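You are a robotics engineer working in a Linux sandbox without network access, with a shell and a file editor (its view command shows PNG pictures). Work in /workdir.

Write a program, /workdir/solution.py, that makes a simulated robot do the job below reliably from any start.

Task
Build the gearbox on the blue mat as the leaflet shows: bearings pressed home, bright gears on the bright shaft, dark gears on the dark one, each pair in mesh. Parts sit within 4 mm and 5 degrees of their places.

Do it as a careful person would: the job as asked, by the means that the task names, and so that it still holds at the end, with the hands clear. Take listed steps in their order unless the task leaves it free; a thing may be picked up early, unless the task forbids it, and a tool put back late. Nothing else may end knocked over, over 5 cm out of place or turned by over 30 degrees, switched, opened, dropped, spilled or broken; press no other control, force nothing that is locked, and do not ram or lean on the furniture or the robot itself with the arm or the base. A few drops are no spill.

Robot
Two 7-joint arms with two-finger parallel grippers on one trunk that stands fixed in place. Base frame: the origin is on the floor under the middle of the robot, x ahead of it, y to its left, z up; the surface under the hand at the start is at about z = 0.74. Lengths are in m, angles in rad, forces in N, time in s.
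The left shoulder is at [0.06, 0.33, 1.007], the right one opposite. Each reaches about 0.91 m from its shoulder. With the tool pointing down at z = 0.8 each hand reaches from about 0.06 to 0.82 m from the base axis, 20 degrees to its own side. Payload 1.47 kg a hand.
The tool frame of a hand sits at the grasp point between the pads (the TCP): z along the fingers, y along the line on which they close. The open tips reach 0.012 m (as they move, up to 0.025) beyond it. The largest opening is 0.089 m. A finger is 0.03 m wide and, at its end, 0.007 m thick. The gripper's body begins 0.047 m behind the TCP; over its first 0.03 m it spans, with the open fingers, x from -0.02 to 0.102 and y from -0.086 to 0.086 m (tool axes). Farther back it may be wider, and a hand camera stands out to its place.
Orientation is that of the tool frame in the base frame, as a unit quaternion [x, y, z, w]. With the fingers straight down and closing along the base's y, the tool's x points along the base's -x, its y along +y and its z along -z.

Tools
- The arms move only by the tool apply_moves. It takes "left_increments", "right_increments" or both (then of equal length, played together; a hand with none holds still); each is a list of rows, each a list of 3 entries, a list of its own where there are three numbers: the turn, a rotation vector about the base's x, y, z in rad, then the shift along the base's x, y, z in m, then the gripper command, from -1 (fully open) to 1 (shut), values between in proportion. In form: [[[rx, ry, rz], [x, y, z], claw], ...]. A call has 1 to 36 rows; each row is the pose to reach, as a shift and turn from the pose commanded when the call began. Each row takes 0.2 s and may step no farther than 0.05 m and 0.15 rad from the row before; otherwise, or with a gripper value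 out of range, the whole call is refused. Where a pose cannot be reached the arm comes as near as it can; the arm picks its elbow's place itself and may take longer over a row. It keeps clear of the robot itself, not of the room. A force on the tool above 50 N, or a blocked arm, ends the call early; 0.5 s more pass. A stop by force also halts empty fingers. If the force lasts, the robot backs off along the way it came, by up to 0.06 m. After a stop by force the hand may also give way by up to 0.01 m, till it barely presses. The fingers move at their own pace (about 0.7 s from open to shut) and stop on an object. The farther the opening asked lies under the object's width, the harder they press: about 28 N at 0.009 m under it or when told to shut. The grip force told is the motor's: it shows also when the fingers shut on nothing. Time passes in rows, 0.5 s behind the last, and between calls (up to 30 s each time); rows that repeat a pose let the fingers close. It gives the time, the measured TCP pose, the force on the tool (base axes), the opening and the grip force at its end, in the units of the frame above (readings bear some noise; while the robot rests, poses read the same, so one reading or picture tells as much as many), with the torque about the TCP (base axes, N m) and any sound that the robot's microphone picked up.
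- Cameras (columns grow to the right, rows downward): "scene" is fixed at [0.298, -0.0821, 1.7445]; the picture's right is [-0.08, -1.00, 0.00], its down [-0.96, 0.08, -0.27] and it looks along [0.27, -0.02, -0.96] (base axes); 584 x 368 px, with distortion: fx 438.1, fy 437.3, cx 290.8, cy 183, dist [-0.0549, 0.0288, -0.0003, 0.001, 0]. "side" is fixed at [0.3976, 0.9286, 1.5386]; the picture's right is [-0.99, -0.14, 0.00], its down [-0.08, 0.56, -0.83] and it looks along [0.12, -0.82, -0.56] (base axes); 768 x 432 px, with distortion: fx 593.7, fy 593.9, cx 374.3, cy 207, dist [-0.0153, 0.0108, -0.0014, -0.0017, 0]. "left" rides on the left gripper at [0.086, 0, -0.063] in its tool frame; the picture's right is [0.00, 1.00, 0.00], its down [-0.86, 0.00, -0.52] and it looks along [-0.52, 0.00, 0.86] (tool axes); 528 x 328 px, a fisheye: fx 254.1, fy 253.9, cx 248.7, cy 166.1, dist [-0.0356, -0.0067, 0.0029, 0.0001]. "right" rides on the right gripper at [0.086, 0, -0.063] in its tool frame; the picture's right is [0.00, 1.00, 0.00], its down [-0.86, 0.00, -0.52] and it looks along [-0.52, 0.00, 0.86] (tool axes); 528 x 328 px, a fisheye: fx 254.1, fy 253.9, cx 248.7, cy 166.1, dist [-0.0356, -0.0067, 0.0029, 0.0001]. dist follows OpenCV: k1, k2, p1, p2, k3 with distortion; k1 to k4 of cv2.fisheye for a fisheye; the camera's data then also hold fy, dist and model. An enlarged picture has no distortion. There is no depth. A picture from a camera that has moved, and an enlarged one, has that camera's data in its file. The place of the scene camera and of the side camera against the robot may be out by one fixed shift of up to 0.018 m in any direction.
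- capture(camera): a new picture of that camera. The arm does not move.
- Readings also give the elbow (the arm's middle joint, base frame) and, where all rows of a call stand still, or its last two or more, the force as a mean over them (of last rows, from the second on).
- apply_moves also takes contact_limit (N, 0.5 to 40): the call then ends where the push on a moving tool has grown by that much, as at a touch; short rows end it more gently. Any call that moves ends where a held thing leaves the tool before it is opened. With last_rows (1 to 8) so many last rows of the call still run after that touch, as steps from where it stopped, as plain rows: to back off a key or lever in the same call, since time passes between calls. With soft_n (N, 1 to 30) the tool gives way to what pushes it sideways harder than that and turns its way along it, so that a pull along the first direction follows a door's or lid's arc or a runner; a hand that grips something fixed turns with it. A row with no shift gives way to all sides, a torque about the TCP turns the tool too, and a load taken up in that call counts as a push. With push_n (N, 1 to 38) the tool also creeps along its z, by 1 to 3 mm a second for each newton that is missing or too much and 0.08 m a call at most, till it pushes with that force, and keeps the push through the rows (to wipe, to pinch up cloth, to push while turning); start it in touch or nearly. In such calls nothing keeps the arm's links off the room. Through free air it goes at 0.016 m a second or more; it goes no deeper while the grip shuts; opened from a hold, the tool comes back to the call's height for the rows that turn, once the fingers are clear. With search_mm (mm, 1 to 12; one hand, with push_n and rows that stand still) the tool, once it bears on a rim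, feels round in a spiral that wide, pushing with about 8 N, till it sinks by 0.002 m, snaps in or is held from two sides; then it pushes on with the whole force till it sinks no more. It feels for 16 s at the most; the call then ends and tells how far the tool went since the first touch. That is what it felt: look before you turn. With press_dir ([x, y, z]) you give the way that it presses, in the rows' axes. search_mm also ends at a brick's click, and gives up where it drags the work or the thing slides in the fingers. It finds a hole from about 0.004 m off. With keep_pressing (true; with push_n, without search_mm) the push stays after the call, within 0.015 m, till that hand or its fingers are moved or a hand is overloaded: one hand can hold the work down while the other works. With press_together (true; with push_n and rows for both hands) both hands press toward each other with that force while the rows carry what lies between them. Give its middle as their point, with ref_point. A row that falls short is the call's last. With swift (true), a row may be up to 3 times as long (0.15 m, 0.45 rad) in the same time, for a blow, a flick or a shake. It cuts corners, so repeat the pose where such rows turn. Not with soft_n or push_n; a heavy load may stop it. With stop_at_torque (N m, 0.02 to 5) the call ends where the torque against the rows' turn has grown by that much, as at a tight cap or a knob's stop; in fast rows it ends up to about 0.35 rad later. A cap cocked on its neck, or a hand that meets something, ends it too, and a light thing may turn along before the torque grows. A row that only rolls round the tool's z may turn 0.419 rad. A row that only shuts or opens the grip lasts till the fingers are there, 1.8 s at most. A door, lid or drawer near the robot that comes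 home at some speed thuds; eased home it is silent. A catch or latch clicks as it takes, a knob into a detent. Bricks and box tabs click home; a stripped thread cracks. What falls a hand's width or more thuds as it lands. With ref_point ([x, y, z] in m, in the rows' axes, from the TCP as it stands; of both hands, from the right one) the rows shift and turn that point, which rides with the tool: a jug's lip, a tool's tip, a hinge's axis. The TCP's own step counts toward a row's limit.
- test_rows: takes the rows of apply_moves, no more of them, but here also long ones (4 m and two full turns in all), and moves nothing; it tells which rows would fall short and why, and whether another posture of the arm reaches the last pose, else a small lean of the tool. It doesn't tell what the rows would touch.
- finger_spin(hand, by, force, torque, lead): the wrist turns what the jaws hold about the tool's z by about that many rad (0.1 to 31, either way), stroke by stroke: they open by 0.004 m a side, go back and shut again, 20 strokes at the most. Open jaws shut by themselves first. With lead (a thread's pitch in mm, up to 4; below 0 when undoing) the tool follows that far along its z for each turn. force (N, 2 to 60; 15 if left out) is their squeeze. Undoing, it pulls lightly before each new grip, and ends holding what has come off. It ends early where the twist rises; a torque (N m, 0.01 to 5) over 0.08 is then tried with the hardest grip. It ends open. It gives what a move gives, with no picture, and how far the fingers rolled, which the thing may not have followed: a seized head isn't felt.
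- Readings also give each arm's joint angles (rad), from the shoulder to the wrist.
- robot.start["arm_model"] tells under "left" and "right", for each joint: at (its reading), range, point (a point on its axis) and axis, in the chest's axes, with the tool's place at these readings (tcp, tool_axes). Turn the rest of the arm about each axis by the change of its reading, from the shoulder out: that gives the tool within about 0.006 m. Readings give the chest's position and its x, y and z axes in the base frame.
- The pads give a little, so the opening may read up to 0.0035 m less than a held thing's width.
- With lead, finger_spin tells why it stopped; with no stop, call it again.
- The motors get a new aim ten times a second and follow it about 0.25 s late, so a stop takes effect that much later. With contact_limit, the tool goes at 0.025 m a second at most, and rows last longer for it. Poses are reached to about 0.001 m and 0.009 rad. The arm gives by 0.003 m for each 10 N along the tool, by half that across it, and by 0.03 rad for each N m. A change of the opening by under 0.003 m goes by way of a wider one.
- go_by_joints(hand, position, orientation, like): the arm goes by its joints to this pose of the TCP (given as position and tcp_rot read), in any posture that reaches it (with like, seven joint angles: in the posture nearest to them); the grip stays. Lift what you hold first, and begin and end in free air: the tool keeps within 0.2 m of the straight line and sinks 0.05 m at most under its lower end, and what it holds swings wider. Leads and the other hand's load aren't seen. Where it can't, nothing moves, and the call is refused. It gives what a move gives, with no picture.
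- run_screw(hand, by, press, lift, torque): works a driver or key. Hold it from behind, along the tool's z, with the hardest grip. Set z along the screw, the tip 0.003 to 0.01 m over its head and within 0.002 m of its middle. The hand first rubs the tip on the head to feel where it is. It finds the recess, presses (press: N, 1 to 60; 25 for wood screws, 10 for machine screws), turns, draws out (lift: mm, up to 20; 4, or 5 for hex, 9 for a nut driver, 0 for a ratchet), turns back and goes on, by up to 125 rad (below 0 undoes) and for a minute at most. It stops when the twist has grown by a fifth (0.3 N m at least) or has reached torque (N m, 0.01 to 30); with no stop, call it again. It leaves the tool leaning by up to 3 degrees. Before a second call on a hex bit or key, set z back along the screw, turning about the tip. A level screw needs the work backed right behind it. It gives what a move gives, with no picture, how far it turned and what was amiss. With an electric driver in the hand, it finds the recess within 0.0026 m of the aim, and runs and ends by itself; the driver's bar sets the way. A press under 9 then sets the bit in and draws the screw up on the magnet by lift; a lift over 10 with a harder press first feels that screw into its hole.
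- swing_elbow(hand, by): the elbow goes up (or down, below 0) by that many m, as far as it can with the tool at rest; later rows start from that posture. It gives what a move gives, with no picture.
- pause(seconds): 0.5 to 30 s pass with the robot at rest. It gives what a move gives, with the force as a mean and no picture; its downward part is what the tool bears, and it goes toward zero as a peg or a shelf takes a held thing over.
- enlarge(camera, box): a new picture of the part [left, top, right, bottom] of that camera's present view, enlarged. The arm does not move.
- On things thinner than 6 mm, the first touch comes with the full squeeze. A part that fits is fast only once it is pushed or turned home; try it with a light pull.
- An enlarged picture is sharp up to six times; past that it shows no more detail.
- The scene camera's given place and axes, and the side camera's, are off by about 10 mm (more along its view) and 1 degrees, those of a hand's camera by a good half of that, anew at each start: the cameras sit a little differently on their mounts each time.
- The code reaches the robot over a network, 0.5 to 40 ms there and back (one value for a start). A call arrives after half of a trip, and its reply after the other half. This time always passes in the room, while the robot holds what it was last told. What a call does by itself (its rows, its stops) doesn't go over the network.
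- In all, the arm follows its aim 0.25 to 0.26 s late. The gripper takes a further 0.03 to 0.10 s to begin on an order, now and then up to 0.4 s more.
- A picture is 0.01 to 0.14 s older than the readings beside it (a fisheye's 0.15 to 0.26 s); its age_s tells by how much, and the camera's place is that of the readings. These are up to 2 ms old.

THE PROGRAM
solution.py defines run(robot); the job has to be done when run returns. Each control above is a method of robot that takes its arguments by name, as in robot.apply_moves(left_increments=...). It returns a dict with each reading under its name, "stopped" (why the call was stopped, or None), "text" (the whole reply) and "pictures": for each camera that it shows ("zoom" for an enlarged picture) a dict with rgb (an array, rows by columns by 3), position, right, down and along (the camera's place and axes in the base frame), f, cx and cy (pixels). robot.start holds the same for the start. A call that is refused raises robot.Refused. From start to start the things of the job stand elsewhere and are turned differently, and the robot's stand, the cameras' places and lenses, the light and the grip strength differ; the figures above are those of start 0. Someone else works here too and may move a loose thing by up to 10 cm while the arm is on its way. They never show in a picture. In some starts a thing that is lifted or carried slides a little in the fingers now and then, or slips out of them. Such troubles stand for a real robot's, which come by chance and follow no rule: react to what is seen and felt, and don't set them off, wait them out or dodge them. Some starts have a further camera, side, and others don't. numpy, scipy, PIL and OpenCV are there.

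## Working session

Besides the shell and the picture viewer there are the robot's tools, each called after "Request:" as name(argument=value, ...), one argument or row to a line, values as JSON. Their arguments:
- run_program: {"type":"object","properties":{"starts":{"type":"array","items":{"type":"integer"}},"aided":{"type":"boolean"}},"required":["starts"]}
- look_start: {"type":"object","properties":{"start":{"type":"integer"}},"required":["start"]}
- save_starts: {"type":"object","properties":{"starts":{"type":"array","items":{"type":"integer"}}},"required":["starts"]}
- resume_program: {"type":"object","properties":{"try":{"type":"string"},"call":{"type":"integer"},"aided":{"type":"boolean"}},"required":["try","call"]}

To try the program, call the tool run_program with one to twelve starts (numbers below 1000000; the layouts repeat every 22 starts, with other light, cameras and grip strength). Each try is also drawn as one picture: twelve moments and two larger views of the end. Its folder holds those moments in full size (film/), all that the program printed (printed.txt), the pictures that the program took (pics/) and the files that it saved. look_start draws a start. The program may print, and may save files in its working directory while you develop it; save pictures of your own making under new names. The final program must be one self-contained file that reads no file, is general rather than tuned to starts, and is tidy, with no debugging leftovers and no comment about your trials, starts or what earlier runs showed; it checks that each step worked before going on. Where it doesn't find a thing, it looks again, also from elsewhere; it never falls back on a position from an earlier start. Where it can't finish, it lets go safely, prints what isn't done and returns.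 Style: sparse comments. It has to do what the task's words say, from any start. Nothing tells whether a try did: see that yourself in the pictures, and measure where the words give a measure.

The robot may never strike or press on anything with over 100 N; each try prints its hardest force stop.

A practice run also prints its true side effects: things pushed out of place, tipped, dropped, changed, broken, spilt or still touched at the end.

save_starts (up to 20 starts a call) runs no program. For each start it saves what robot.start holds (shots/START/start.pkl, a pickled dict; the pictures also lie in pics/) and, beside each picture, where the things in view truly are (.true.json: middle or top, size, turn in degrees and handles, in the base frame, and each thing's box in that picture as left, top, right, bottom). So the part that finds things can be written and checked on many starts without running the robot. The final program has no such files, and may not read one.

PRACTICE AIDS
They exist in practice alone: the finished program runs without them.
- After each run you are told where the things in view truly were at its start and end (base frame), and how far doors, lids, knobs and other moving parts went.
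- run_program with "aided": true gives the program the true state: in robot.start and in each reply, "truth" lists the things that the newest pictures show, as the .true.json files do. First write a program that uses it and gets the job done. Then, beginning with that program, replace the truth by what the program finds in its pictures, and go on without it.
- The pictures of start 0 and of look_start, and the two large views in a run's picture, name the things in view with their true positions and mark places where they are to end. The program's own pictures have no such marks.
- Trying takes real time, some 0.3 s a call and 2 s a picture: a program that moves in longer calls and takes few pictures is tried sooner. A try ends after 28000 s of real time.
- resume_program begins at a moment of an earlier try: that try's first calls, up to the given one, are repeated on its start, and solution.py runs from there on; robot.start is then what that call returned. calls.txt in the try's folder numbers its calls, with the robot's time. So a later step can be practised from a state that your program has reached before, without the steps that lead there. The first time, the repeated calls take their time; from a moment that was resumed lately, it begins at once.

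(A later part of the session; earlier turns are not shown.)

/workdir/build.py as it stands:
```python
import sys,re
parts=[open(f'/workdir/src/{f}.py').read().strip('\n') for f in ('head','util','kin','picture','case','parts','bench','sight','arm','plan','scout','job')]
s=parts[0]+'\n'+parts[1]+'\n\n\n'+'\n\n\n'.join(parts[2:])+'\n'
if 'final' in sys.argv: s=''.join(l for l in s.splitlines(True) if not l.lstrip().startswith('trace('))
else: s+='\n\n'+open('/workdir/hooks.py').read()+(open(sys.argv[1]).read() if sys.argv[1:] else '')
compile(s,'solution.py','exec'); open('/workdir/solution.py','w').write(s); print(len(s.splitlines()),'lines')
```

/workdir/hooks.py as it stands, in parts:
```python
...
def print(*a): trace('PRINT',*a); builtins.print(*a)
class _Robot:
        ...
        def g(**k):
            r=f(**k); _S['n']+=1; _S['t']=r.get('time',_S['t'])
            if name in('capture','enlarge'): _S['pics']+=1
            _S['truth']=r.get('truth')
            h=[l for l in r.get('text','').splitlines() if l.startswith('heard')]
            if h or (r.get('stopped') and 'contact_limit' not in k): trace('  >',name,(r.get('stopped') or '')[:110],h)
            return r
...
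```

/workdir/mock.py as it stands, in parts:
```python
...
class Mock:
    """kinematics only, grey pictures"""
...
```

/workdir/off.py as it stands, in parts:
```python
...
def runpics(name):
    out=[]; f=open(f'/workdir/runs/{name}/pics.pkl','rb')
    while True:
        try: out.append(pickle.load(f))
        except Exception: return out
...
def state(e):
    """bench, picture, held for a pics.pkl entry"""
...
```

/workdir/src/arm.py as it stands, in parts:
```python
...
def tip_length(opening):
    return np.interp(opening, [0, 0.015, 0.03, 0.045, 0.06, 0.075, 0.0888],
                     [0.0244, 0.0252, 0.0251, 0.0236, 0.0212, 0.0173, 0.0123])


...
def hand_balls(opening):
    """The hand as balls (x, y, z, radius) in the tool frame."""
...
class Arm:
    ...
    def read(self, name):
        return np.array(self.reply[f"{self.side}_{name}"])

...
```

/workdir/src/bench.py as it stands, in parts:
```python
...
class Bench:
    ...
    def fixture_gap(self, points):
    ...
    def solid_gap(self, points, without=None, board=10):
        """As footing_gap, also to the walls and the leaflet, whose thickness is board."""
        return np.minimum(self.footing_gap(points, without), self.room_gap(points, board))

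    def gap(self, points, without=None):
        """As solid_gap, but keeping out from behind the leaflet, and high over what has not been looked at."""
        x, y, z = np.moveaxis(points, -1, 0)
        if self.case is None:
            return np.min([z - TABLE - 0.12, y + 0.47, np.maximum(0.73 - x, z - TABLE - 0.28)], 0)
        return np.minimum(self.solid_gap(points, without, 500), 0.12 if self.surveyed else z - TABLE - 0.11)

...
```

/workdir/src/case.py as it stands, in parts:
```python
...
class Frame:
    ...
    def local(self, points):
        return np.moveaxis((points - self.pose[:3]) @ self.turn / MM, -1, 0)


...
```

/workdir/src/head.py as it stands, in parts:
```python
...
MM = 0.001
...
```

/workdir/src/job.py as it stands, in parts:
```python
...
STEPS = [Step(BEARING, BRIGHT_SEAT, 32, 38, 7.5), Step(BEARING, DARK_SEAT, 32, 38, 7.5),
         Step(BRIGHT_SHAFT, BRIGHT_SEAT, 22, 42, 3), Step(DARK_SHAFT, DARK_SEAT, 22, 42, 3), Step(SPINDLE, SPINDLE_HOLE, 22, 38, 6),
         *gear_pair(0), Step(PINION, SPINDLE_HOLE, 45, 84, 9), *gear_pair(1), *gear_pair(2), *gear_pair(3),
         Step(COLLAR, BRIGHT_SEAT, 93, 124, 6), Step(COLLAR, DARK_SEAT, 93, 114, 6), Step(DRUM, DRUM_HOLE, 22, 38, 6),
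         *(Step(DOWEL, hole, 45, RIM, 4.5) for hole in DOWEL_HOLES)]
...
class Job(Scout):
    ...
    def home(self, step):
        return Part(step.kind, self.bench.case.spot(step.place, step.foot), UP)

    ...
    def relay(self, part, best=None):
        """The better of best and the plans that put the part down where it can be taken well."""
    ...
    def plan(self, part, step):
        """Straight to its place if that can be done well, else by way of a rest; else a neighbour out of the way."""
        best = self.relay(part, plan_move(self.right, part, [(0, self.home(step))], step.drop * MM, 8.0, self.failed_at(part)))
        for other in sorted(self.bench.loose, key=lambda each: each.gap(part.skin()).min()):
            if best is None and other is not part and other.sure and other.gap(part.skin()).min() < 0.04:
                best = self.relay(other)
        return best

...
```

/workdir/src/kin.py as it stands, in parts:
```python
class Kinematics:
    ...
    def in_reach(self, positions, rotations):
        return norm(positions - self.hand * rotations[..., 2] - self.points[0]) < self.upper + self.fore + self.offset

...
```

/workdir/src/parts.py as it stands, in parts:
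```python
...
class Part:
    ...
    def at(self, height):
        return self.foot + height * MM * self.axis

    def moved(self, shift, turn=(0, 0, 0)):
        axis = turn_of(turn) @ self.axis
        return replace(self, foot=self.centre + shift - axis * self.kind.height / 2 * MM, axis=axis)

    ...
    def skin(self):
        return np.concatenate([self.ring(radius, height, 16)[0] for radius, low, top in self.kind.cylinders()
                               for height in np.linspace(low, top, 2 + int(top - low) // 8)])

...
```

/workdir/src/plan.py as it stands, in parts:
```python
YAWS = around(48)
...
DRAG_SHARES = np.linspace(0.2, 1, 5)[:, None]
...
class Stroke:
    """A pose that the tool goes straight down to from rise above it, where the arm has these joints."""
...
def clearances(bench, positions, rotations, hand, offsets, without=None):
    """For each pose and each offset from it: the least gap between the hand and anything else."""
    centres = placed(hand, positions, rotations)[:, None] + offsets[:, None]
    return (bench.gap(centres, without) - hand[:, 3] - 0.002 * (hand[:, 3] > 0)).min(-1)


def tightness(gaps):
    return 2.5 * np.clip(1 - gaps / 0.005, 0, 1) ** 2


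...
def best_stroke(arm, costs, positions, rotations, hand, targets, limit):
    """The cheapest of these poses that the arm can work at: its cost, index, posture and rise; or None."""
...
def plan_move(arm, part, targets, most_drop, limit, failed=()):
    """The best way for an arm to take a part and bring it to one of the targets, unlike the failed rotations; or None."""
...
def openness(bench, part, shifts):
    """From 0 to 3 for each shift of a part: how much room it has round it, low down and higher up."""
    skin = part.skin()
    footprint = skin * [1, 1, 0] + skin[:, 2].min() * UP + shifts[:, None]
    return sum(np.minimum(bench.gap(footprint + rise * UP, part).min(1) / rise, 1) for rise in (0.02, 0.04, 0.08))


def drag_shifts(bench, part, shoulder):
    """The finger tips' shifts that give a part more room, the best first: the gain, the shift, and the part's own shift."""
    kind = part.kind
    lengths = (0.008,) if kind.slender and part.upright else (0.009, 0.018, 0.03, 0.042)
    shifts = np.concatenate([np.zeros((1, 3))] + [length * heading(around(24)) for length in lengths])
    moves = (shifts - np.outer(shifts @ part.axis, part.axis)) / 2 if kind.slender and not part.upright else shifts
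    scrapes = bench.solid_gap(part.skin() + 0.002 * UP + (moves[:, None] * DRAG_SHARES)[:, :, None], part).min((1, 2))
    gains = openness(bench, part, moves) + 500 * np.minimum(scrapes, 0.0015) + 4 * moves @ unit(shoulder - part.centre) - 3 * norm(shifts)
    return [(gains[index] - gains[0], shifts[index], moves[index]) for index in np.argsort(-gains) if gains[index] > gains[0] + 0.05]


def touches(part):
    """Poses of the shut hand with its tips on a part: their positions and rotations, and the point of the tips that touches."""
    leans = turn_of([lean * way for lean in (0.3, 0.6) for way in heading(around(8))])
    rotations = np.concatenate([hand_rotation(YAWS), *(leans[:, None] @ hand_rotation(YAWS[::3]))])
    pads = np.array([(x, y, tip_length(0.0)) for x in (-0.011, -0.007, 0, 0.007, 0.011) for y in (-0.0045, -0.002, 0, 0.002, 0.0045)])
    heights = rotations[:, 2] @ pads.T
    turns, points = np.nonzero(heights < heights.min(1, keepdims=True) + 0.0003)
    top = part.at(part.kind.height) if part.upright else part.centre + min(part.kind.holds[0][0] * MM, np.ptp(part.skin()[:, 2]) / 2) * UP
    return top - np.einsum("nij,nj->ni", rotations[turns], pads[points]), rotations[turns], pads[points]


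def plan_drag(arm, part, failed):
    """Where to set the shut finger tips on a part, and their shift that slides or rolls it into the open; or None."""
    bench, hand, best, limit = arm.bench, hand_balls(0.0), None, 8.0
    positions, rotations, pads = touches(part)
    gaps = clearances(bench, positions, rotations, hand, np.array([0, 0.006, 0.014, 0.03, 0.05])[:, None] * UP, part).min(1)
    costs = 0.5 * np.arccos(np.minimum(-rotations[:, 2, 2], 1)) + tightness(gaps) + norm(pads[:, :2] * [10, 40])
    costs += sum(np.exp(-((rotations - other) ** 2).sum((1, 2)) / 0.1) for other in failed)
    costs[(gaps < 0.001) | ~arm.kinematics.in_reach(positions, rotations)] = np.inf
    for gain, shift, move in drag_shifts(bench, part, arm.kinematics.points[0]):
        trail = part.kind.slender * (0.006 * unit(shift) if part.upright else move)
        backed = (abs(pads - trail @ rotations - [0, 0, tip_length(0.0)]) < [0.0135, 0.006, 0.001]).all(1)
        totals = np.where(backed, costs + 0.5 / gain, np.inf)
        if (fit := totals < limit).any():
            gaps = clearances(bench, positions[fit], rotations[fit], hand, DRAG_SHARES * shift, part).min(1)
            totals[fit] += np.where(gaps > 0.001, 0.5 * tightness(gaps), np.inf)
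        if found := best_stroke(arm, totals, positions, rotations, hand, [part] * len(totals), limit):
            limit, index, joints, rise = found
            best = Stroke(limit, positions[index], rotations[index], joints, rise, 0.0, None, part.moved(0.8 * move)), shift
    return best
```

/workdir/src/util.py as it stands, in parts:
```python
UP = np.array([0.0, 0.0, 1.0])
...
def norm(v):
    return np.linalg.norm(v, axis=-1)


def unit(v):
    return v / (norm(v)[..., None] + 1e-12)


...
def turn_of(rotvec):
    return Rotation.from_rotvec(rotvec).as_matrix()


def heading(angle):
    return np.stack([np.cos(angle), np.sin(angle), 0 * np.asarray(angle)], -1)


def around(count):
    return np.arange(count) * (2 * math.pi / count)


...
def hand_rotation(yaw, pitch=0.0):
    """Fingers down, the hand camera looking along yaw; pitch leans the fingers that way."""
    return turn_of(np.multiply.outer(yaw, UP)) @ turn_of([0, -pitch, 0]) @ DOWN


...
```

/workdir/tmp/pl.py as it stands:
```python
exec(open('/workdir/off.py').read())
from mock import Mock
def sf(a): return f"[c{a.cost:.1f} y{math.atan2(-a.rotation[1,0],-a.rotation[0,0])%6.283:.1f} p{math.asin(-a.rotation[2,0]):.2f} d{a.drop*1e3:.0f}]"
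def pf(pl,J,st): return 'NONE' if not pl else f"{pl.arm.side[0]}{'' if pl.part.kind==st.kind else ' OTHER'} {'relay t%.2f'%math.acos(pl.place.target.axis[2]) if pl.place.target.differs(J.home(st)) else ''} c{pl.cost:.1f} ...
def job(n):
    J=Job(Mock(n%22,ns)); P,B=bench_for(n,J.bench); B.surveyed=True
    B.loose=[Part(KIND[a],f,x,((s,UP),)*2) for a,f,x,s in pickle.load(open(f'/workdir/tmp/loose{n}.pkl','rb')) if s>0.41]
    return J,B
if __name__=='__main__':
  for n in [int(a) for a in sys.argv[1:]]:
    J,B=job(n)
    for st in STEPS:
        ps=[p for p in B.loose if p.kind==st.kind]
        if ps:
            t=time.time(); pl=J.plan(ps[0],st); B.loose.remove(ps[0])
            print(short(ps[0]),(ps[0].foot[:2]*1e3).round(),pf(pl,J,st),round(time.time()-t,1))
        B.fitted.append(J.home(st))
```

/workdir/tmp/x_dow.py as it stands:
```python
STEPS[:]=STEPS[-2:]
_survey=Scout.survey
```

View /workdir/tmp/m.png

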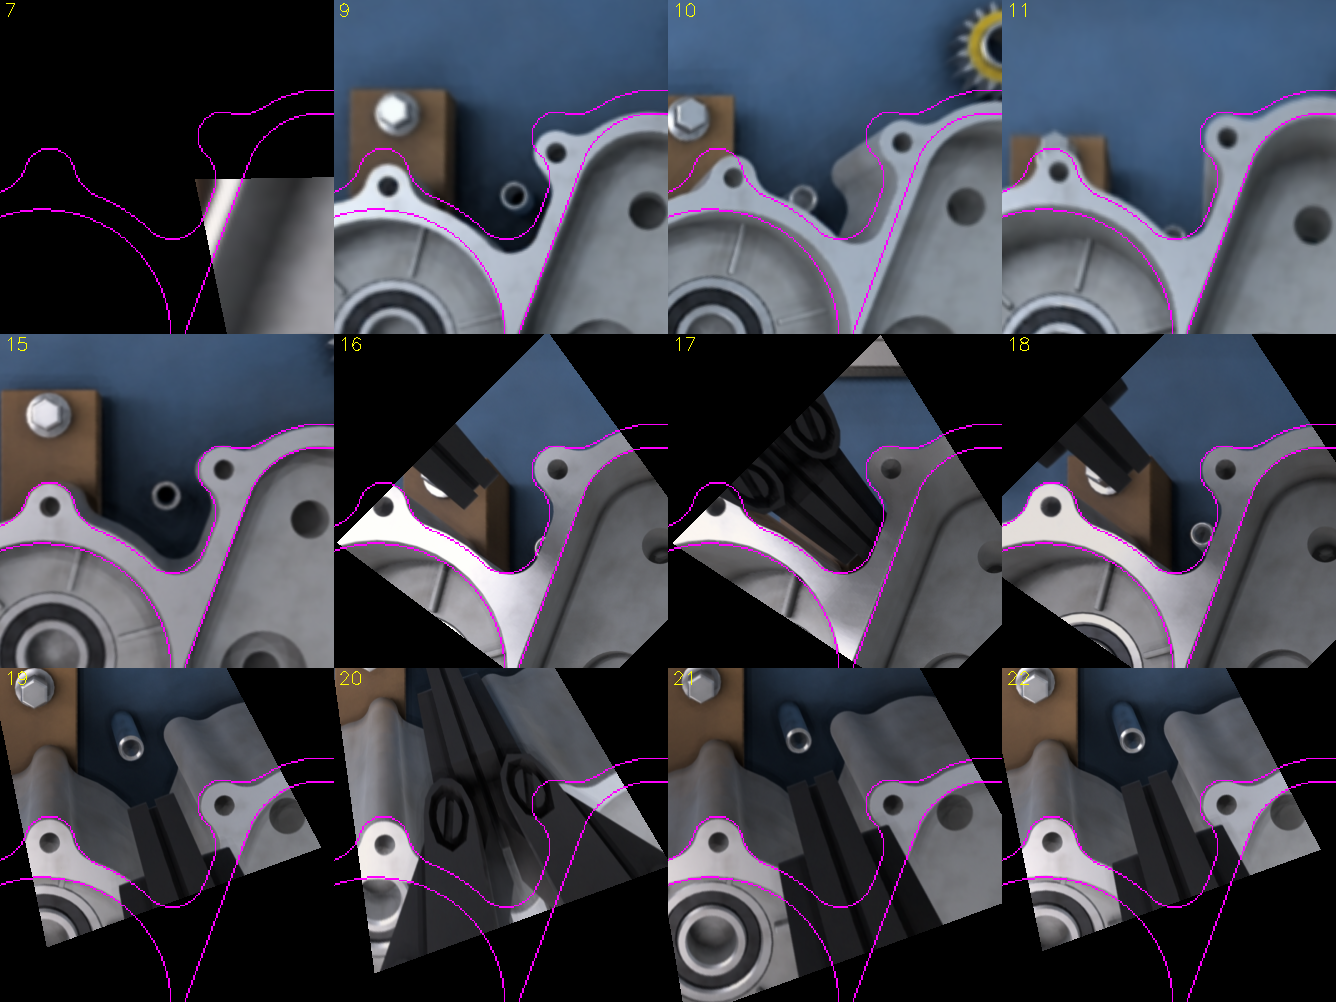

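```bash
cd /workdir; cat > tmp/n5.py <<'EOF'
exec(open('/workdir/tmp/pl.py').read().split("if __name__")[0])
def trace(*a): pass
E=runpics('028_start18'); e=E[146]; B,pic,_=state(e)
J=Job(Mock(18,ns)); J.bench=J.left.bench=J.right.bench=B
p=B.loose[0]; full=list(B.fitted)
n=int(sys.argv[1]); B.fitted=full[:n]
for dx in (20,16,12,8,4,0):
    row=[]
    for dy in (16,12,8,4,0):
        q=p.moved(np.array([dx,dy,0])*MM); B.loose=[q]
        if B.fixture_gap(q.skin()+0.001*UP).min()<0: row.append('  X   '); continue
        pl=J.relay(q,plan_move(J.right,q,[(0,J.home(STEPS[-1]))],0.0045,8.0))
        row.append('  -   ' if not pl else f'{pl.arm.side[0]}{pl.cost:4.1f} ')
    print(dx,*row,flush=True)
EOF
(timeout 550 python tmp/n5.py 0 > tmp/o1.txt &  timeout 550 python tmp/n5.py 17 > tmp/o2.txt; wait); cat tmp/o1.txt tmp/o2.txt
```

```text
20 r 1.3  r 1.0  r 0.9  r 1.0  r 1.5 
16 r 3.3  r 2.7  r 2.0  r 1.6  r 1.8 
12   -      -      -      -      -   
8   -      -      -      -      -   
4   -      -      -      -      -   
0   -      -      -      -      -   
20 r 1.3  r 1.0  r 0.9  r 1.0  r 1.3 
16 r 3.3  r 2.7  r 2.0  r 1.6  r 1.8 
12   -      -      -      -      -   
8   -      -      -      -      -   
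4   -      -      -      -      -   
0   -      -      -      -      -   
```

```bash
cd /workdir; python - <<'EOF'
s=open('src/plan.py').read()
a=s.index('def touches(part):')
s=s[:a]+'''def touches(part):
    """Poses of the shut hand with its tips on a part: their positions and rotations, and the point of the tips that touches."""
    leans = turn_of([lean * way for lean in (0.3, 0.6) for way in heading(around(8))])
    rotations = np.concatenate([hand_rotation(around(72)), *(leans[:, None] @ hand_rotation(YAWS[::3]))])
    pads = np.array([(x * MM, y * MM, tip_length(0.0)) for x in (-11, -9, -7, 0, 7, 9, 11) for y in (-5, -3.5, -2, 0, 2, 3.5, 5)])
    heights = rotations[:, 2] @ pads.T
    turns, points = np.nonzero(heights < heights.min(1, keepdims=True) + 0.0003)
    top = part.at(part.kind.height) if part.upright else part.centre + min(part.kind.holds[0][0] * MM, np.ptp(part.skin()[:, 2]) / 2) * UP
    return top - np.einsum("nij,nj->ni", rotations[turns], pads[points]), rotations[turns], pads[points]


def plan_drag(arm, part, failed):
    """Where to set the shut finger tips on a part, and their shift that slides or rolls it into the open; or None."""
    bench, hand, best, limit = arm.bench, hand_balls(0.0), None, 9.0
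    positions, rotations, pads = touches(part)
    fit = arm.kinematics.in_reach(positions, rotations)
    for balls, heights in ((hand[:42:3], [0]), (hand, [0]), (hand, [0, 6, 14, 30, 50])):
        positions, rotations, pads = positions[fit], rotations[fit], pads[fit]
        gaps = clearances(bench, positions, rotations, balls, np.outer(heights, UP) * MM, part).min(1)
        fit = gaps > 0.0007
    costs = 0.5 * np.arccos(np.minimum(-rotations[:, 2, 2], 1)) + np.where(fit, tightness(gaps), np.inf) + norm(pads[:, :2] * [10, 40])
    costs += sum(np.exp(-((rotations - other) ** 2).sum((1, 2)) / 0.1) for other in failed)
    for gain, shift, move in drag_shifts(bench, part, arm.kinematics.points[0]):
        trail = part.kind.slender * (0.005 * unit(shift) if part.upright else move)
        uncovered = np.maximum(abs(pads - trail @ rotations - [0, 0, tip_length(0.0)]) - [0.0135, 0.006, 0.0005], 0)
        totals = costs + 0.4 / gain + 500 * norm(uncovered)
        if (fit := totals < limit).any():
            gaps = clearances(bench, positions[fit], rotations[fit], hand, DRAG_SHARES * shift, part).min(1)
            totals[fit] += np.where(gaps > 0.0005, 0.5 * tightness(gaps), np.inf)
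        if found := best_stroke(arm, totals, positions, rotations, hand, [part] * len(totals), limit):
            limit, index, joints, rise = found
            best = Stroke(limit, positions[index], rotations[index], joints, rise, 0.0, None, part.moved(0.8 * move)), shift
    return best
'''
open('src/plan.py','w').write(s)
EOF
cat > tmp/n6.py <<'EOF'
exec(open('/workdir/tmp/pl.py').read().split("if __name__")[0])
def trace(*a): pass
E=runpics('028_start18'); e=E[146]; B,pic,_=state(e)
J=Job(Mock(18,ns)); J.bench=J.left.bench=J.right.bench=B
p0=B.loose[0]; hand=hand_balls(0.0)
for d0 in ((0,0),(0.7,-0.7),(-0.7,0.5)):
  p=p0.moved(np.array([*d0,0])*MM); failed=[]
  for k in range(8):
    B.loose=[p]; t=time.time()
    pl=plan_move(J.right,p,[(0,J.home(STEPS[-1]))],0.0045,8.0)
    if pl: print('  grip',pl.cost); break
    d=plan_drag(J.right,p,failed[-1:])
    if not d: print('  none'); break
    s,sh=d; g=clearances(B,s.position[None],s.rotation[None],hand,np.zeros((1,3)),p)
    print(B.case.local(p.centre)[:2],sf(s),'pad',(p.at(20)-s.position)@s.rotation*1e3,'gap',g[0]*1e3,'shift',sh*1e3,round(time.time()-t,1))
    p=p.moved(0.7*sh); failed.append(s.rotation)
EOF
timeout 550 python tmp/n6.py
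```

```text
[57.16 31.08] [c4.3 y4.3 p-0.00 d0] pad [-9.  -2.  24.4] gap [1.16] shift [5.66 5.66 0.  ] 3.9
[61.12 35.04] [c3.6 y4.0 p-0.00 d0] pad [-9.  -2.  24.4] gap [2.46] shift [6.93 4.   0.  ] 6.0
  none
[57.86 30.38] [c4.0 y4.5 p-0.00 d0] pad [-9.  -5.  24.4] gap [1.25] shift [4.   6.93 0.  ] 3.7
[60.66 35.23] [c3.4 y4.1 p-0.00 d0] pad [-9.  -3.5 24.4] gap [2.73] shift [6.93 4.   0.  ] 4.4
  none
[56.46 31.59] [c4.4 y4.4 p-0.00 d0] pad [-9.  -3.5 24.4] gap [1.09] shift [5.66 5.66 0.  ] 3.4
[60.42 35.54] [c4.7 y4.1 p-0.00 d0] pad [-9.  -3.5 24.4] gap [2.69] shift [6.93 4.   0.  ] 4.1
  none
```

```bash
cd /workdir; python - <<'EOF'
s=open('src/plan.py').read()
a=s.index('def drag_shifts('); b=s.index('def touches(')
s=s[:a]+'''def drag_shifts(bench, part, shoulder):
    """The finger tips' shifts that bring a part toward more room, the best first: the gain, the shift, and the part's own shift."""
    kind = part.kind
    shifts = np.array([0, 0.009, 0.018, 0.03, 0.042])[:, None, None] * heading(around(24))
    moves = (shifts - (shifts @ part.axis)[..., None] * part.axis) / 2 if kind.slender and not part.upright else shifts
    scrapes = bench.solid_gap(part.skin() + 0.002 * UP + (moves[..., None, :] * DRAG_SHARES)[..., None, :], part).min((2, 3))
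    gains = openness(bench, part, moves) + 500 * np.minimum(scrapes, 0.0015) + 4 * moves @ unit(shoulder - part.centre) - 3 * norm(shifts)
    gains = gains[1:] - gains[0]
    if kind.slender and part.upright:  # a longer stroke would topple it
        options = zip(gains.max(0), 0.008 * unit(shifts[1]), 0.008 * unit(shifts[1]))
    else:
        options = zip(gains.ravel(), shifts[1:].reshape(-1, 3), moves[1:].reshape(-1, 3))
    return sorted((option for option in options if option[0] > 0.05), key=lambda option: -option[0])


'''+s[b:]
s=s.replace('''+ skin[:, 2].min() * UP + shifts[:, None]
    return sum(np.minimum(bench.gap(footprint + rise * UP, part).min(1) / rise, 1)''','''+ skin[:, 2].min() * UP + shifts[..., None, :]
    return sum(np.minimum(bench.gap(footprint + rise * UP, part).min(-1) / rise, 1)''')
open('src/plan.py','w').write(s)
EOF
timeout 550 python tmp/n6.py; cat tmp/rl.py tmp/pr.py
```

```text
[57.16 31.08] [c2.3 y4.3 p-0.00 d0] pad [-11.   -2.   24.4] gap [1.62] shift [8. 0. 0.] 3.7
[62.76 31.08] [c1.4 y1.2 p-0.00 d0] pad [11.  -0.  24.4] gap [2.35] shift [ 7.73 -2.07  0.  ] 5.4
[68.17 29.63] [c0.7 y4.7 p-0.00 d0] pad [-11.    0.   24.4] gap [3.47] shift [8. 0. 0.] 7.0
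  grip 1.6636714748507695
[57.86 30.38] [c2.2 y4.2 p-0.00 d0] pad [-11.    0.   24.4] gap [1.44] shift [8. 0. 0.] 4.1
[63.46 30.38] [c1.1 y1.3 p-0.00 d0] pad [11.  -0.  24.4] gap [2.75] shift [ 7.73 -2.07  0.  ] 5.4
[68.87 28.93] [c0.6 y4.7 p-0.00 d0] pad [-11.    0.   24.4] gap [3.75] shift [8. 0. 0.] 6.7
  grip 1.2353974970168629
[56.46 31.59] [c2.2 y4.2 p-0.00 d0] pad [-11.   -2.   24.4] gap [1.79] shift [8. 0. 0.] 3.4
[62.06 31.58] [c1.6 y1.2 p-0.00 d0] pad [ 9.  -0.  24.4] gap [2.25] shift [8. 0. 0.] 4.9
[67.66 31.58] [c0.7 y4.7 p-0.00 d0] pad [-9.   0.  24.4] gap [3.47] shift [8. 0. 0.] 7.9
  grip 1.7855858698157316
exec(open('/workdir/tmp/pl.py').read().split("if __name__")[0])
def trace(*a): pass
time.sleep=lambda t:0
rng=np.random.default_rng(int(sys.argv[1])); T0=time.time(); mode=sys.argv[3]
runs=['027_start%d'%n for n in (1,5,6,8,10,11)]+['026_start%d'%n for n in (0,2,3,7,9,14)]
ES={}
for r in runs:
    E=runpics(r); ES[r]=[{k:v for k,v in e.items()} for e in E if e['frames'][3] is not None and len(e['loose'])+len(e['fitted'])>=18 and not e['held']][::6]; del E
cnt=bad=0
while time.time()-T0<float(sys.argv[2]):
    r=runs[rng.integers(len(runs))]; e=ES[r][rng.integers(len(ES[r]))]; B,_,_=state(e); n=int(r.split('start')[1])
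    if len(B.fitted)>=19: continue
    st=STEPS[len(B.fitted)]; own=[p for p in B.loose if p.kind==st.kind]
    if not own: continue
    J=Job(Mock(n,ns)); J.bench=J.left.bench=J.right.bench=B; J.left.calibrated=J.right.calibrated=True
    B.loose.remove(own[0]); k=st.kind
    if k.long and k is not SPINDLE and k is not DRUM: continue
    for _ in range(500):
        c=B.mat.spot((rng.uniform(-420,260),rng.uniform(-380,400) if mode=='any' else rng.uniform(100,400)))
        p=Part(k,at_height(c,B.case.pose[2]),UP,((0.7,UP),)*2); g=B.solid_gap(p.skin()+0.003*UP,None,500)
        g=np.minimum(B.solid_gap(p.skin()*[1,1,0]+(B.case.pose[2]+0.012)*UP,None,500),B.solid_gap(p.skin()+0.012*UP,None,500)).min()
        if 0<g<(0.006 if mode=='any' else 1): break
    B.loose.append(p); t=time.time(); out=[]; cnt+=1; ok=False
    try:
        J.park(J.left); J.park(J.right)
        for _ in range(3):
            pl=J.plan(p,st); out.append(pf(pl,J,st))
            if not pl: break
            arm=J.use(pl.arm); arm.set_opening(pl.pick.opening); arm.hover(pl.pick); B.loose.remove(pl.part); arm.held=pl.pick.held; arm.set_opening(max(pl.width-0.01,0)); c0=J.robot_calls=arm.robot.calls
            route=arm.route(pl.place.position+pl.place.rise*UP,pl.place.rotation,pl.place.joints); arm.hover(pl.place); out[-1]+=f' vias{len(route)-1} st{arm.robot.calls-c0}'; arm.held=None
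            if not pl.place.target.differs(J.home(st)): ok=True; break
            q=pl.place.target; q=replace(q if not q.upright else Part(q.kind,at_height(q.centre,B.case.pose[2]),UP),sights=((0.5,UP),)*2); B.loose.append(q)
            if pl.part is p: p=q
    except Trouble as tr: out.append('TROUBLE '+str(tr))
    bad+=not ok
    if not ok or len(sys.argv)>4: print(r[4:],short(p),np.round(B.mat.local(c)[:2]),'wall%.0f'%(B.room_gap(Part(k,c,UP).skin()*[1,1,0]+0.76*UP).min()*1e3),'fix%.0f'%(B.fixture_gap(Part(k,c,UP).skin()).min()*1e3),' => '.join(out),round(time.time()-t),flush=True)
print('cases',cnt,'bad',bad)
__name__='x'
exec(open('/workdir/tmp/pl.py').read())
rng=np.random.default_rng(int(sys.argv[1])); T0=time.time()
while time.time()-T0<float(sys.argv[2]):
    n=rng.choice(STARTS); J,B=job(n); i=rng.choice([2,3,4,16,17,18]); st=STEPS[i]; k=st.kind
    own=[p for p in B.loose if p.kind==k]
    if not own: continue
    for s in STEPS[:i]:
        B.fitted.append(J.home(s)); g=[p for p in B.loose if p.kind==s.kind]
        if g and not (s.kind==k and len(g)<2): B.loose.remove(g[0])
    o=[p for p in B.loose if p.kind==k][0]; B.loose.remove(o)
    for _ in range(200):
        ax=math.sin(k.lying_tilt)*heading(rng.uniform(0,6.28))+math.cos(k.lying_tilt)*UP
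        c=at_height(o.centre+rng.normal(size=3)*0.05,B.case.pose[2]+k.ride(k.lying_tilt)); p=Part(k,c-ax*k.height/2*MM,ax,((0.5,UP),)*2)
        if B.solid_gap(p.skin()+0.0005*UP,None,500).min()>0: break
    else: continue
    if rng.random()<0.5:
        d=np.cross(unit(ax*[1,1,0]),UP)*rng.choice([-1,1])*0.001
        for _ in range(80):
            if B.solid_gap(p.moved(d).skin()+0.0005*UP,None,500).min()<0: break
            p=p.moved(d)
    B.loose.append(p); t=time.time(); out=[]
    print(n,short(p),(p.centre[:2]*1e3).round(),'hd%.1f'%math.atan2(ax[1],ax[0]),'wall%.0f'%(B.room_gap(p.skin()*[1,1,0]+0.8*UP).min()*1e3),'fix%.0f'%(B.fixture_gap(p.skin()).min()*1e3),end=': ')
    for _ in range(3):
        pl=J.plan(p,st); out.append(pf(pl,J,st))
        if not pl or not pl.place.target.differs(J.home(st)): break
        B.loose.remove(pl.part); r=pl.place.target; r=replace(r if not r.upright else Part(r.kind,at_height(r.centre,B.case.pose[2]),UP),sights=((0.5,UP),)*2); B.loose.append(r)
        if pl.part is p: p=r
    print(' => '.join(out),round(time.time()-t),flush=True)
```

```bash
cd /workdir; python build.py tmp/x_dow.py
```

```text
2340 lines
```

Request:
run_program(
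  starts=[18,40,62,84],
  aided=true,
)

```text
start 18: the program ran to its end; ended at 318 s after 188 calls; force stops 0; side effects: none; picture: runs/032_start18/film.png
truly, at the start (base frame, m): long bright shaft middle [0.728, -0.301, 0.796], turned -89.0 degrees; dark shaft middle [0.729, -0.347, 0.791], turned -89.0 degrees; short yellow-plated spindle middle [0.554, -0.332, 0.771], turned -78.0 degrees; shift drum middle [0.574, -0.404, 0.782], turned -45.0 degrees; bronze thrust collar middle [0.5, -0.365, 0.744], turned -120.0 degrees; bronze thrust collar middle [0.52, -0.421, 0.744], turned 71.0 degrees; bright red-ringed gear middle [0.482, -0.199, 0.746], turned 139.0 degrees; dark red-ringed gear middle [0.56, 0.226, 0.746], turned 4.0 degrees; bright yellow-ringed gear middle [0.719, -0.174, 0.746], turned -91.0 degrees; dark yellow-ringed gear middle [0.426, -0.106, 0.746], turned 25.0 degrees; bright green-ringed gear middle [0.745, 0.166, 0.746], turned 179.0 degrees; dark green-ringed gear middle [0.592, -0.271, 0.746], turned 52.0 degrees; bright blue-ringed gear middle [0.556, 0.06, 0.746], turned -53.0 degrees; dark blue-ringed gear middle [0.715, 0.014, 0.746], turned 45.0 degrees; white-ringed kick pinion middle [0.648, 0.193, 0.746], turned 14.0 degrees; ball bearing middle [0.518, -0.492, 0.745], turned -167.0 degrees
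truly, at the end (base frame, m): long bright shaft middle [0.728, -0.301, 0.796], turned -89.0 degrees; dark shaft middle [0.729, -0.347, 0.791], turned -89.0 degrees; short yellow-plated spindle middle [0.554, -0.332, 0.771], turned -78.0 degrees; shift drum middle [0.574, -0.404, 0.782], turned -45.0 degrees; bronze thrust collar middle [0.5, -0.365, 0.744], turned -120.0 degrees; hollow dowel middle [0.659, -0.23, 0.795], turned -101.0 degrees; bronze thrust collar middle [0.52, -0.421, 0.744], turned 71.0 degrees; hollow dowel middle [0.563, -0.106, 0.795], turned 58.0 degrees; bright red-ringed gear middle [0.482, -0.199, 0.746], turned 139.0 degrees; dark red-ringed gear middle [0.56, 0.226, 0.746], turned 4.0 degrees; bright yellow-ringed gear middle [0.719, -0.174, 0.746], turned -91.0 degrees; dark yellow-ringed gear middle [0.426, -0.106, 0.746], turned 25.0 degrees; bright green-ringed gear middle [0.745, 0.166, 0.746], turned 179.0 degrees; dark green-ringed gear middle [0.592, -0.271, 0.746], turned 52.0 degrees; bright blue-ringed gear middle [0.556, 0.06, 0.746], turned -53.0 degrees; dark blue-ringed gear middle [0.715, 0.014, 0.746], turned 45.0 degrees
The gearbox is built.

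start 40: the program ran to its end; ended at 290 s after 172 calls; force stops 1, the hardest at 50 N; side effects: none; picture: runs/032_start40/film.png
truly, at the start (base frame, m): long bright shaft middle [0.728, -0.301, 0.796], turned -89.0 degrees; dark shaft middle [0.729, -0.347, 0.791], turned -89.0 degrees; short yellow-plated spindle middle [0.554, -0.332, 0.771], turned -78.0 degrees; shift drum middle [0.574, -0.404, 0.782], turned -45.0 degrees; bronze thrust collar middle [0.5, -0.364, 0.744], turned -120.0 degrees; bronze thrust collar middle [0.52, -0.421, 0.744], turned 71.0 degrees; hollow dowel middle [0.698, -0.237, 0.75], turned 57.0 degrees; bright red-ringed gear middle [0.482, -0.198, 0.746], turned 139.0 degrees; dark red-ringed gear middle [0.56, 0.227, 0.746], turned 4.0 degrees; bright yellow-ringed gear middle [0.719, -0.174, 0.746], turned -91.0 degrees; dark yellow-ringed gear middle [0.426, -0.106, 0.746], turned 25.0 degrees; bright green-ringed gear middle [0.745, 0.166, 0.746], turned 179.0 degrees; dark green-ringed gear middle [0.593, -0.271, 0.746], turned 52.0 degrees; bright blue-ringed gear middle [0.556, 0.06, 0.746], turned -53.0 degrees; dark blue-ringed gear middle [0.715, 0.015, 0.746], turned 45.0 degrees; white-ringed kick pinion middle [0.648, 0.193, 0.746], turned 14.0 degrees
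truly, at the end (base frame, m): long bright shaft middle [0.728, -0.301, 0.796], turned -89.0 degrees; dark shaft middle [0.729, -0.347, 0.791], turned -89.0 degrees; short yellow-plated spindle middle [0.554, -0.332, 0.771], turned -78.0 degrees; shift drum middle [0.574, -0.404, 0.782], turned -45.0 degrees; bronze thrust collar middle [0.5, -0.364, 0.744], turned -120.0 degrees; hollow dowel middle [0.659, -0.23, 0.795], turned -97.0 degrees; bronze thrust collar middle [0.52, -0.421, 0.744], turned 71.0 degrees; hollow dowel middle [0.563, -0.106, 0.795], turned 57.0 degrees; bright red-ringed gear middle [0.482, -0.198, 0.746], turned 139.0 degrees; dark red-ringed gear middle [0.56, 0.227, 0.746], turned 4.0 degrees; bright yellow-ringed gear middle [0.719, -0.174, 0.746], turned -91.0 degrees; dark yellow-ringed gear middle [0.426, -0.106, 0.746], turned 25.0 degrees; bright green-ringed gear middle [0.745, 0.166, 0.746], turned 179.0 degrees; dark green-ringed gear middle [0.593, -0.271, 0.746], turned 52.0 degrees; bright blue-ringed gear middle [0.556, 0.06, 0.746], turned -53.0 degrees; dark blue-ringed gear middle [0.715, 0.015, 0.746], turned 45.0 degrees
The dowel: it slipped in the fingers.
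The gearbox is built.

start 62: the program ran to its end; ended at 724 s after 366 calls; force stops 0; side effects: none; picture: runs/032_start62/film.png
truly, at the start (base frame, m): long bright shaft middle [0.728, -0.301, 0.796], turned -89.0 degrees; dark shaft middle [0.729, -0.347, 0.791], turned -89.0 degrees; short yellow-plated spindle middle [0.554, -0.332, 0.771], turned -78.0 degrees; shift drum middle [0.574, -0.404, 0.782], turned -45.0 degrees; bronze thrust collar middle [0.5, -0.365, 0.744], turned -120.0 degrees; bronze thrust collar middle [0.52, -0.421, 0.744], turned 71.0 degrees; hollow dowel middle [0.698, -0.237, 0.75], turned 57.0 degrees; bright red-ringed gear middle [0.482, -0.199, 0.746], turned 139.0 degrees; dark red-ringed gear middle [0.56, 0.226, 0.746], turned 4.0 degrees; bright yellow-ringed gear middle [0.719, -0.174, 0.746], turned -91.0 degrees; dark yellow-ringed gear middle [0.426, -0.106, 0.746], turned 25.0 degrees; bright green-ringed gear middle [0.745, 0.166, 0.746], turned 179.0 degrees; dark green-ringed gear middle [0.592, -0.271, 0.746], turned 52.0 degrees; bright blue-ringed gear middle [0.556, 0.06, 0.746], turned -53.0 degrees; dark blue-ringed gear middle [0.715, 0.014, 0.746], turned 45.0 degrees; white-ringed kick pinion middle [0.648, 0.193, 0.746], turned 14.0 degrees
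truly, at the end (base frame, m): long bright shaft middle [0.728, -0.301, 0.796], turned -89.0 degrees; dark shaft middle [0.729, -0.347, 0.791], turned -89.0 degrees; short yellow-plated spindle middle [0.554, -0.332, 0.771], turned -78.0 degrees; shift drum middle [0.574, -0.404, 0.782], turned -45.0 degrees; bronze thrust collar middle [0.5, -0.365, 0.744], turned -120.0 degrees; hollow dowel middle [0.659, -0.23, 0.795], turned -80.0 degrees; bronze thrust collar middle [0.52, -0.421, 0.744], turned 71.0 degrees; hollow dowel middle [0.563, -0.106, 0.795], turned 57.0 degrees; bright red-ringed gear middle [0.482, -0.199, 0.746], turned 139.0 degrees; dark red-ringed gear middle [0.56, 0.226, 0.746], turned 4.0 degrees; bright yellow-ringed gear middle [0.719, -0.174, 0.746], turned -91.0 degrees; dark yellow-ringed gear middle [0.426, -0.106, 0.746], turned 25.0 degrees; bright green-ringed gear middle [0.745, 0.166, 0.746], turned 179.0 degrees; dark green-ringed gear middle [0.592, -0.271, 0.746], turned 52.0 degrees; bright blue-ringed gear middle [0.556, 0.06, 0.746], turned -53.0 degrees; dark blue-ringed gear middle [0.715, 0.014, 0.746], turned 45.0 degrees
The dowel: it was not found.
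The gearbox is built.

start 84: the program ran to its end; ended at 286 s after 160 calls; force stops 0; side effects: none; picture: runs/032_start84/film.png
truly, at the start (base frame, m): long bright shaft middle [0.728, -0.301, 0.796], turned -89.0 degrees; dark shaft middle [0.729, -0.347, 0.791], turned -89.0 degrees; short yellow-plated spindle middle [0.554, -0.332, 0.771], turned -78.0 degrees; shift drum middle [0.574, -0.404, 0.782], turned -45.0 degrees; bronze thrust collar middle [0.5, -0.365, 0.744], turned -120.0 degrees; bronze thrust collar middle [0.52, -0.421, 0.744], turned 71.0 degrees; bright red-ringed gear middle [0.482, -0.199, 0.746], turned 139.0 degrees; dark red-ringed gear middle [0.56, 0.226, 0.746], turned 4.0 degrees; bright yellow-ringed gear middle [0.719, -0.174, 0.746], turned -91.0 degrees; dark yellow-ringed gear middle [0.426, -0.106, 0.746], turned 25.0 degrees; bright green-ringed gear middle [0.745, 0.166, 0.746], turned 179.0 degrees; dark green-ringed gear middle [0.592, -0.271, 0.746], turned 52.0 degrees; bright blue-ringed gear middle [0.556, 0.06, 0.746], turned -53.0 degrees; dark blue-ringed gear middle [0.715, 0.014, 0.746], turned 45.0 degrees; white-ringed kick pinion middle [0.648, 0.193, 0.746], turned 14.0 degrees; ball bearing middle [0.518, -0.492, 0.745], turned -167.0 degrees
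truly, at the end (base frame, m): long bright shaft middle [0.728, -0.301, 0.796], turned -89.0 degrees; dark shaft middle [0.729, -0.347, 0.791], turned -89.0 degrees; short yellow-plated spindle middle [0.554, -0.332, 0.771], turned -78.0 degrees; shift drum middle [0.574, -0.404, 0.782], turned -45.0 degrees; bronze thrust collar middle [0.5, -0.365, 0.744], turned -120.0 degrees; hollow dowel middle [0.659, -0.23, 0.795], turned -99.0 degrees; bronze thrust collar middle [0.52, -0.421, 0.744], turned 71.0 degrees; hollow dowel middle [0.563, -0.106, 0.795], turned 57.0 degrees; bright red-ringed gear middle [0.482, -0.199, 0.746], turned 139.0 degrees; dark red-ringed gear middle [0.56, 0.226, 0.746], turned 4.0 degrees; bright yellow-ringed gear middle [0.719, -0.174, 0.746], turned -91.0 degrees; dark yellow-ringed gear middle [0.426, -0.106, 0.746], turned 25.0 degrees; bright green-ringed gear middle [0.745, 0.166, 0.746], turned 179.0 degrees; dark green-ringed gear middle [0.592, -0.271, 0.746], turned 52.0 degrees; bright blue-ringed gear middle [0.556, 0.06, 0.746], turned -53.0 degrees; dark blue-ringed gear middle [0.715, 0.014, 0.746], turned 45.0 degrees
The gearbox is built.
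```

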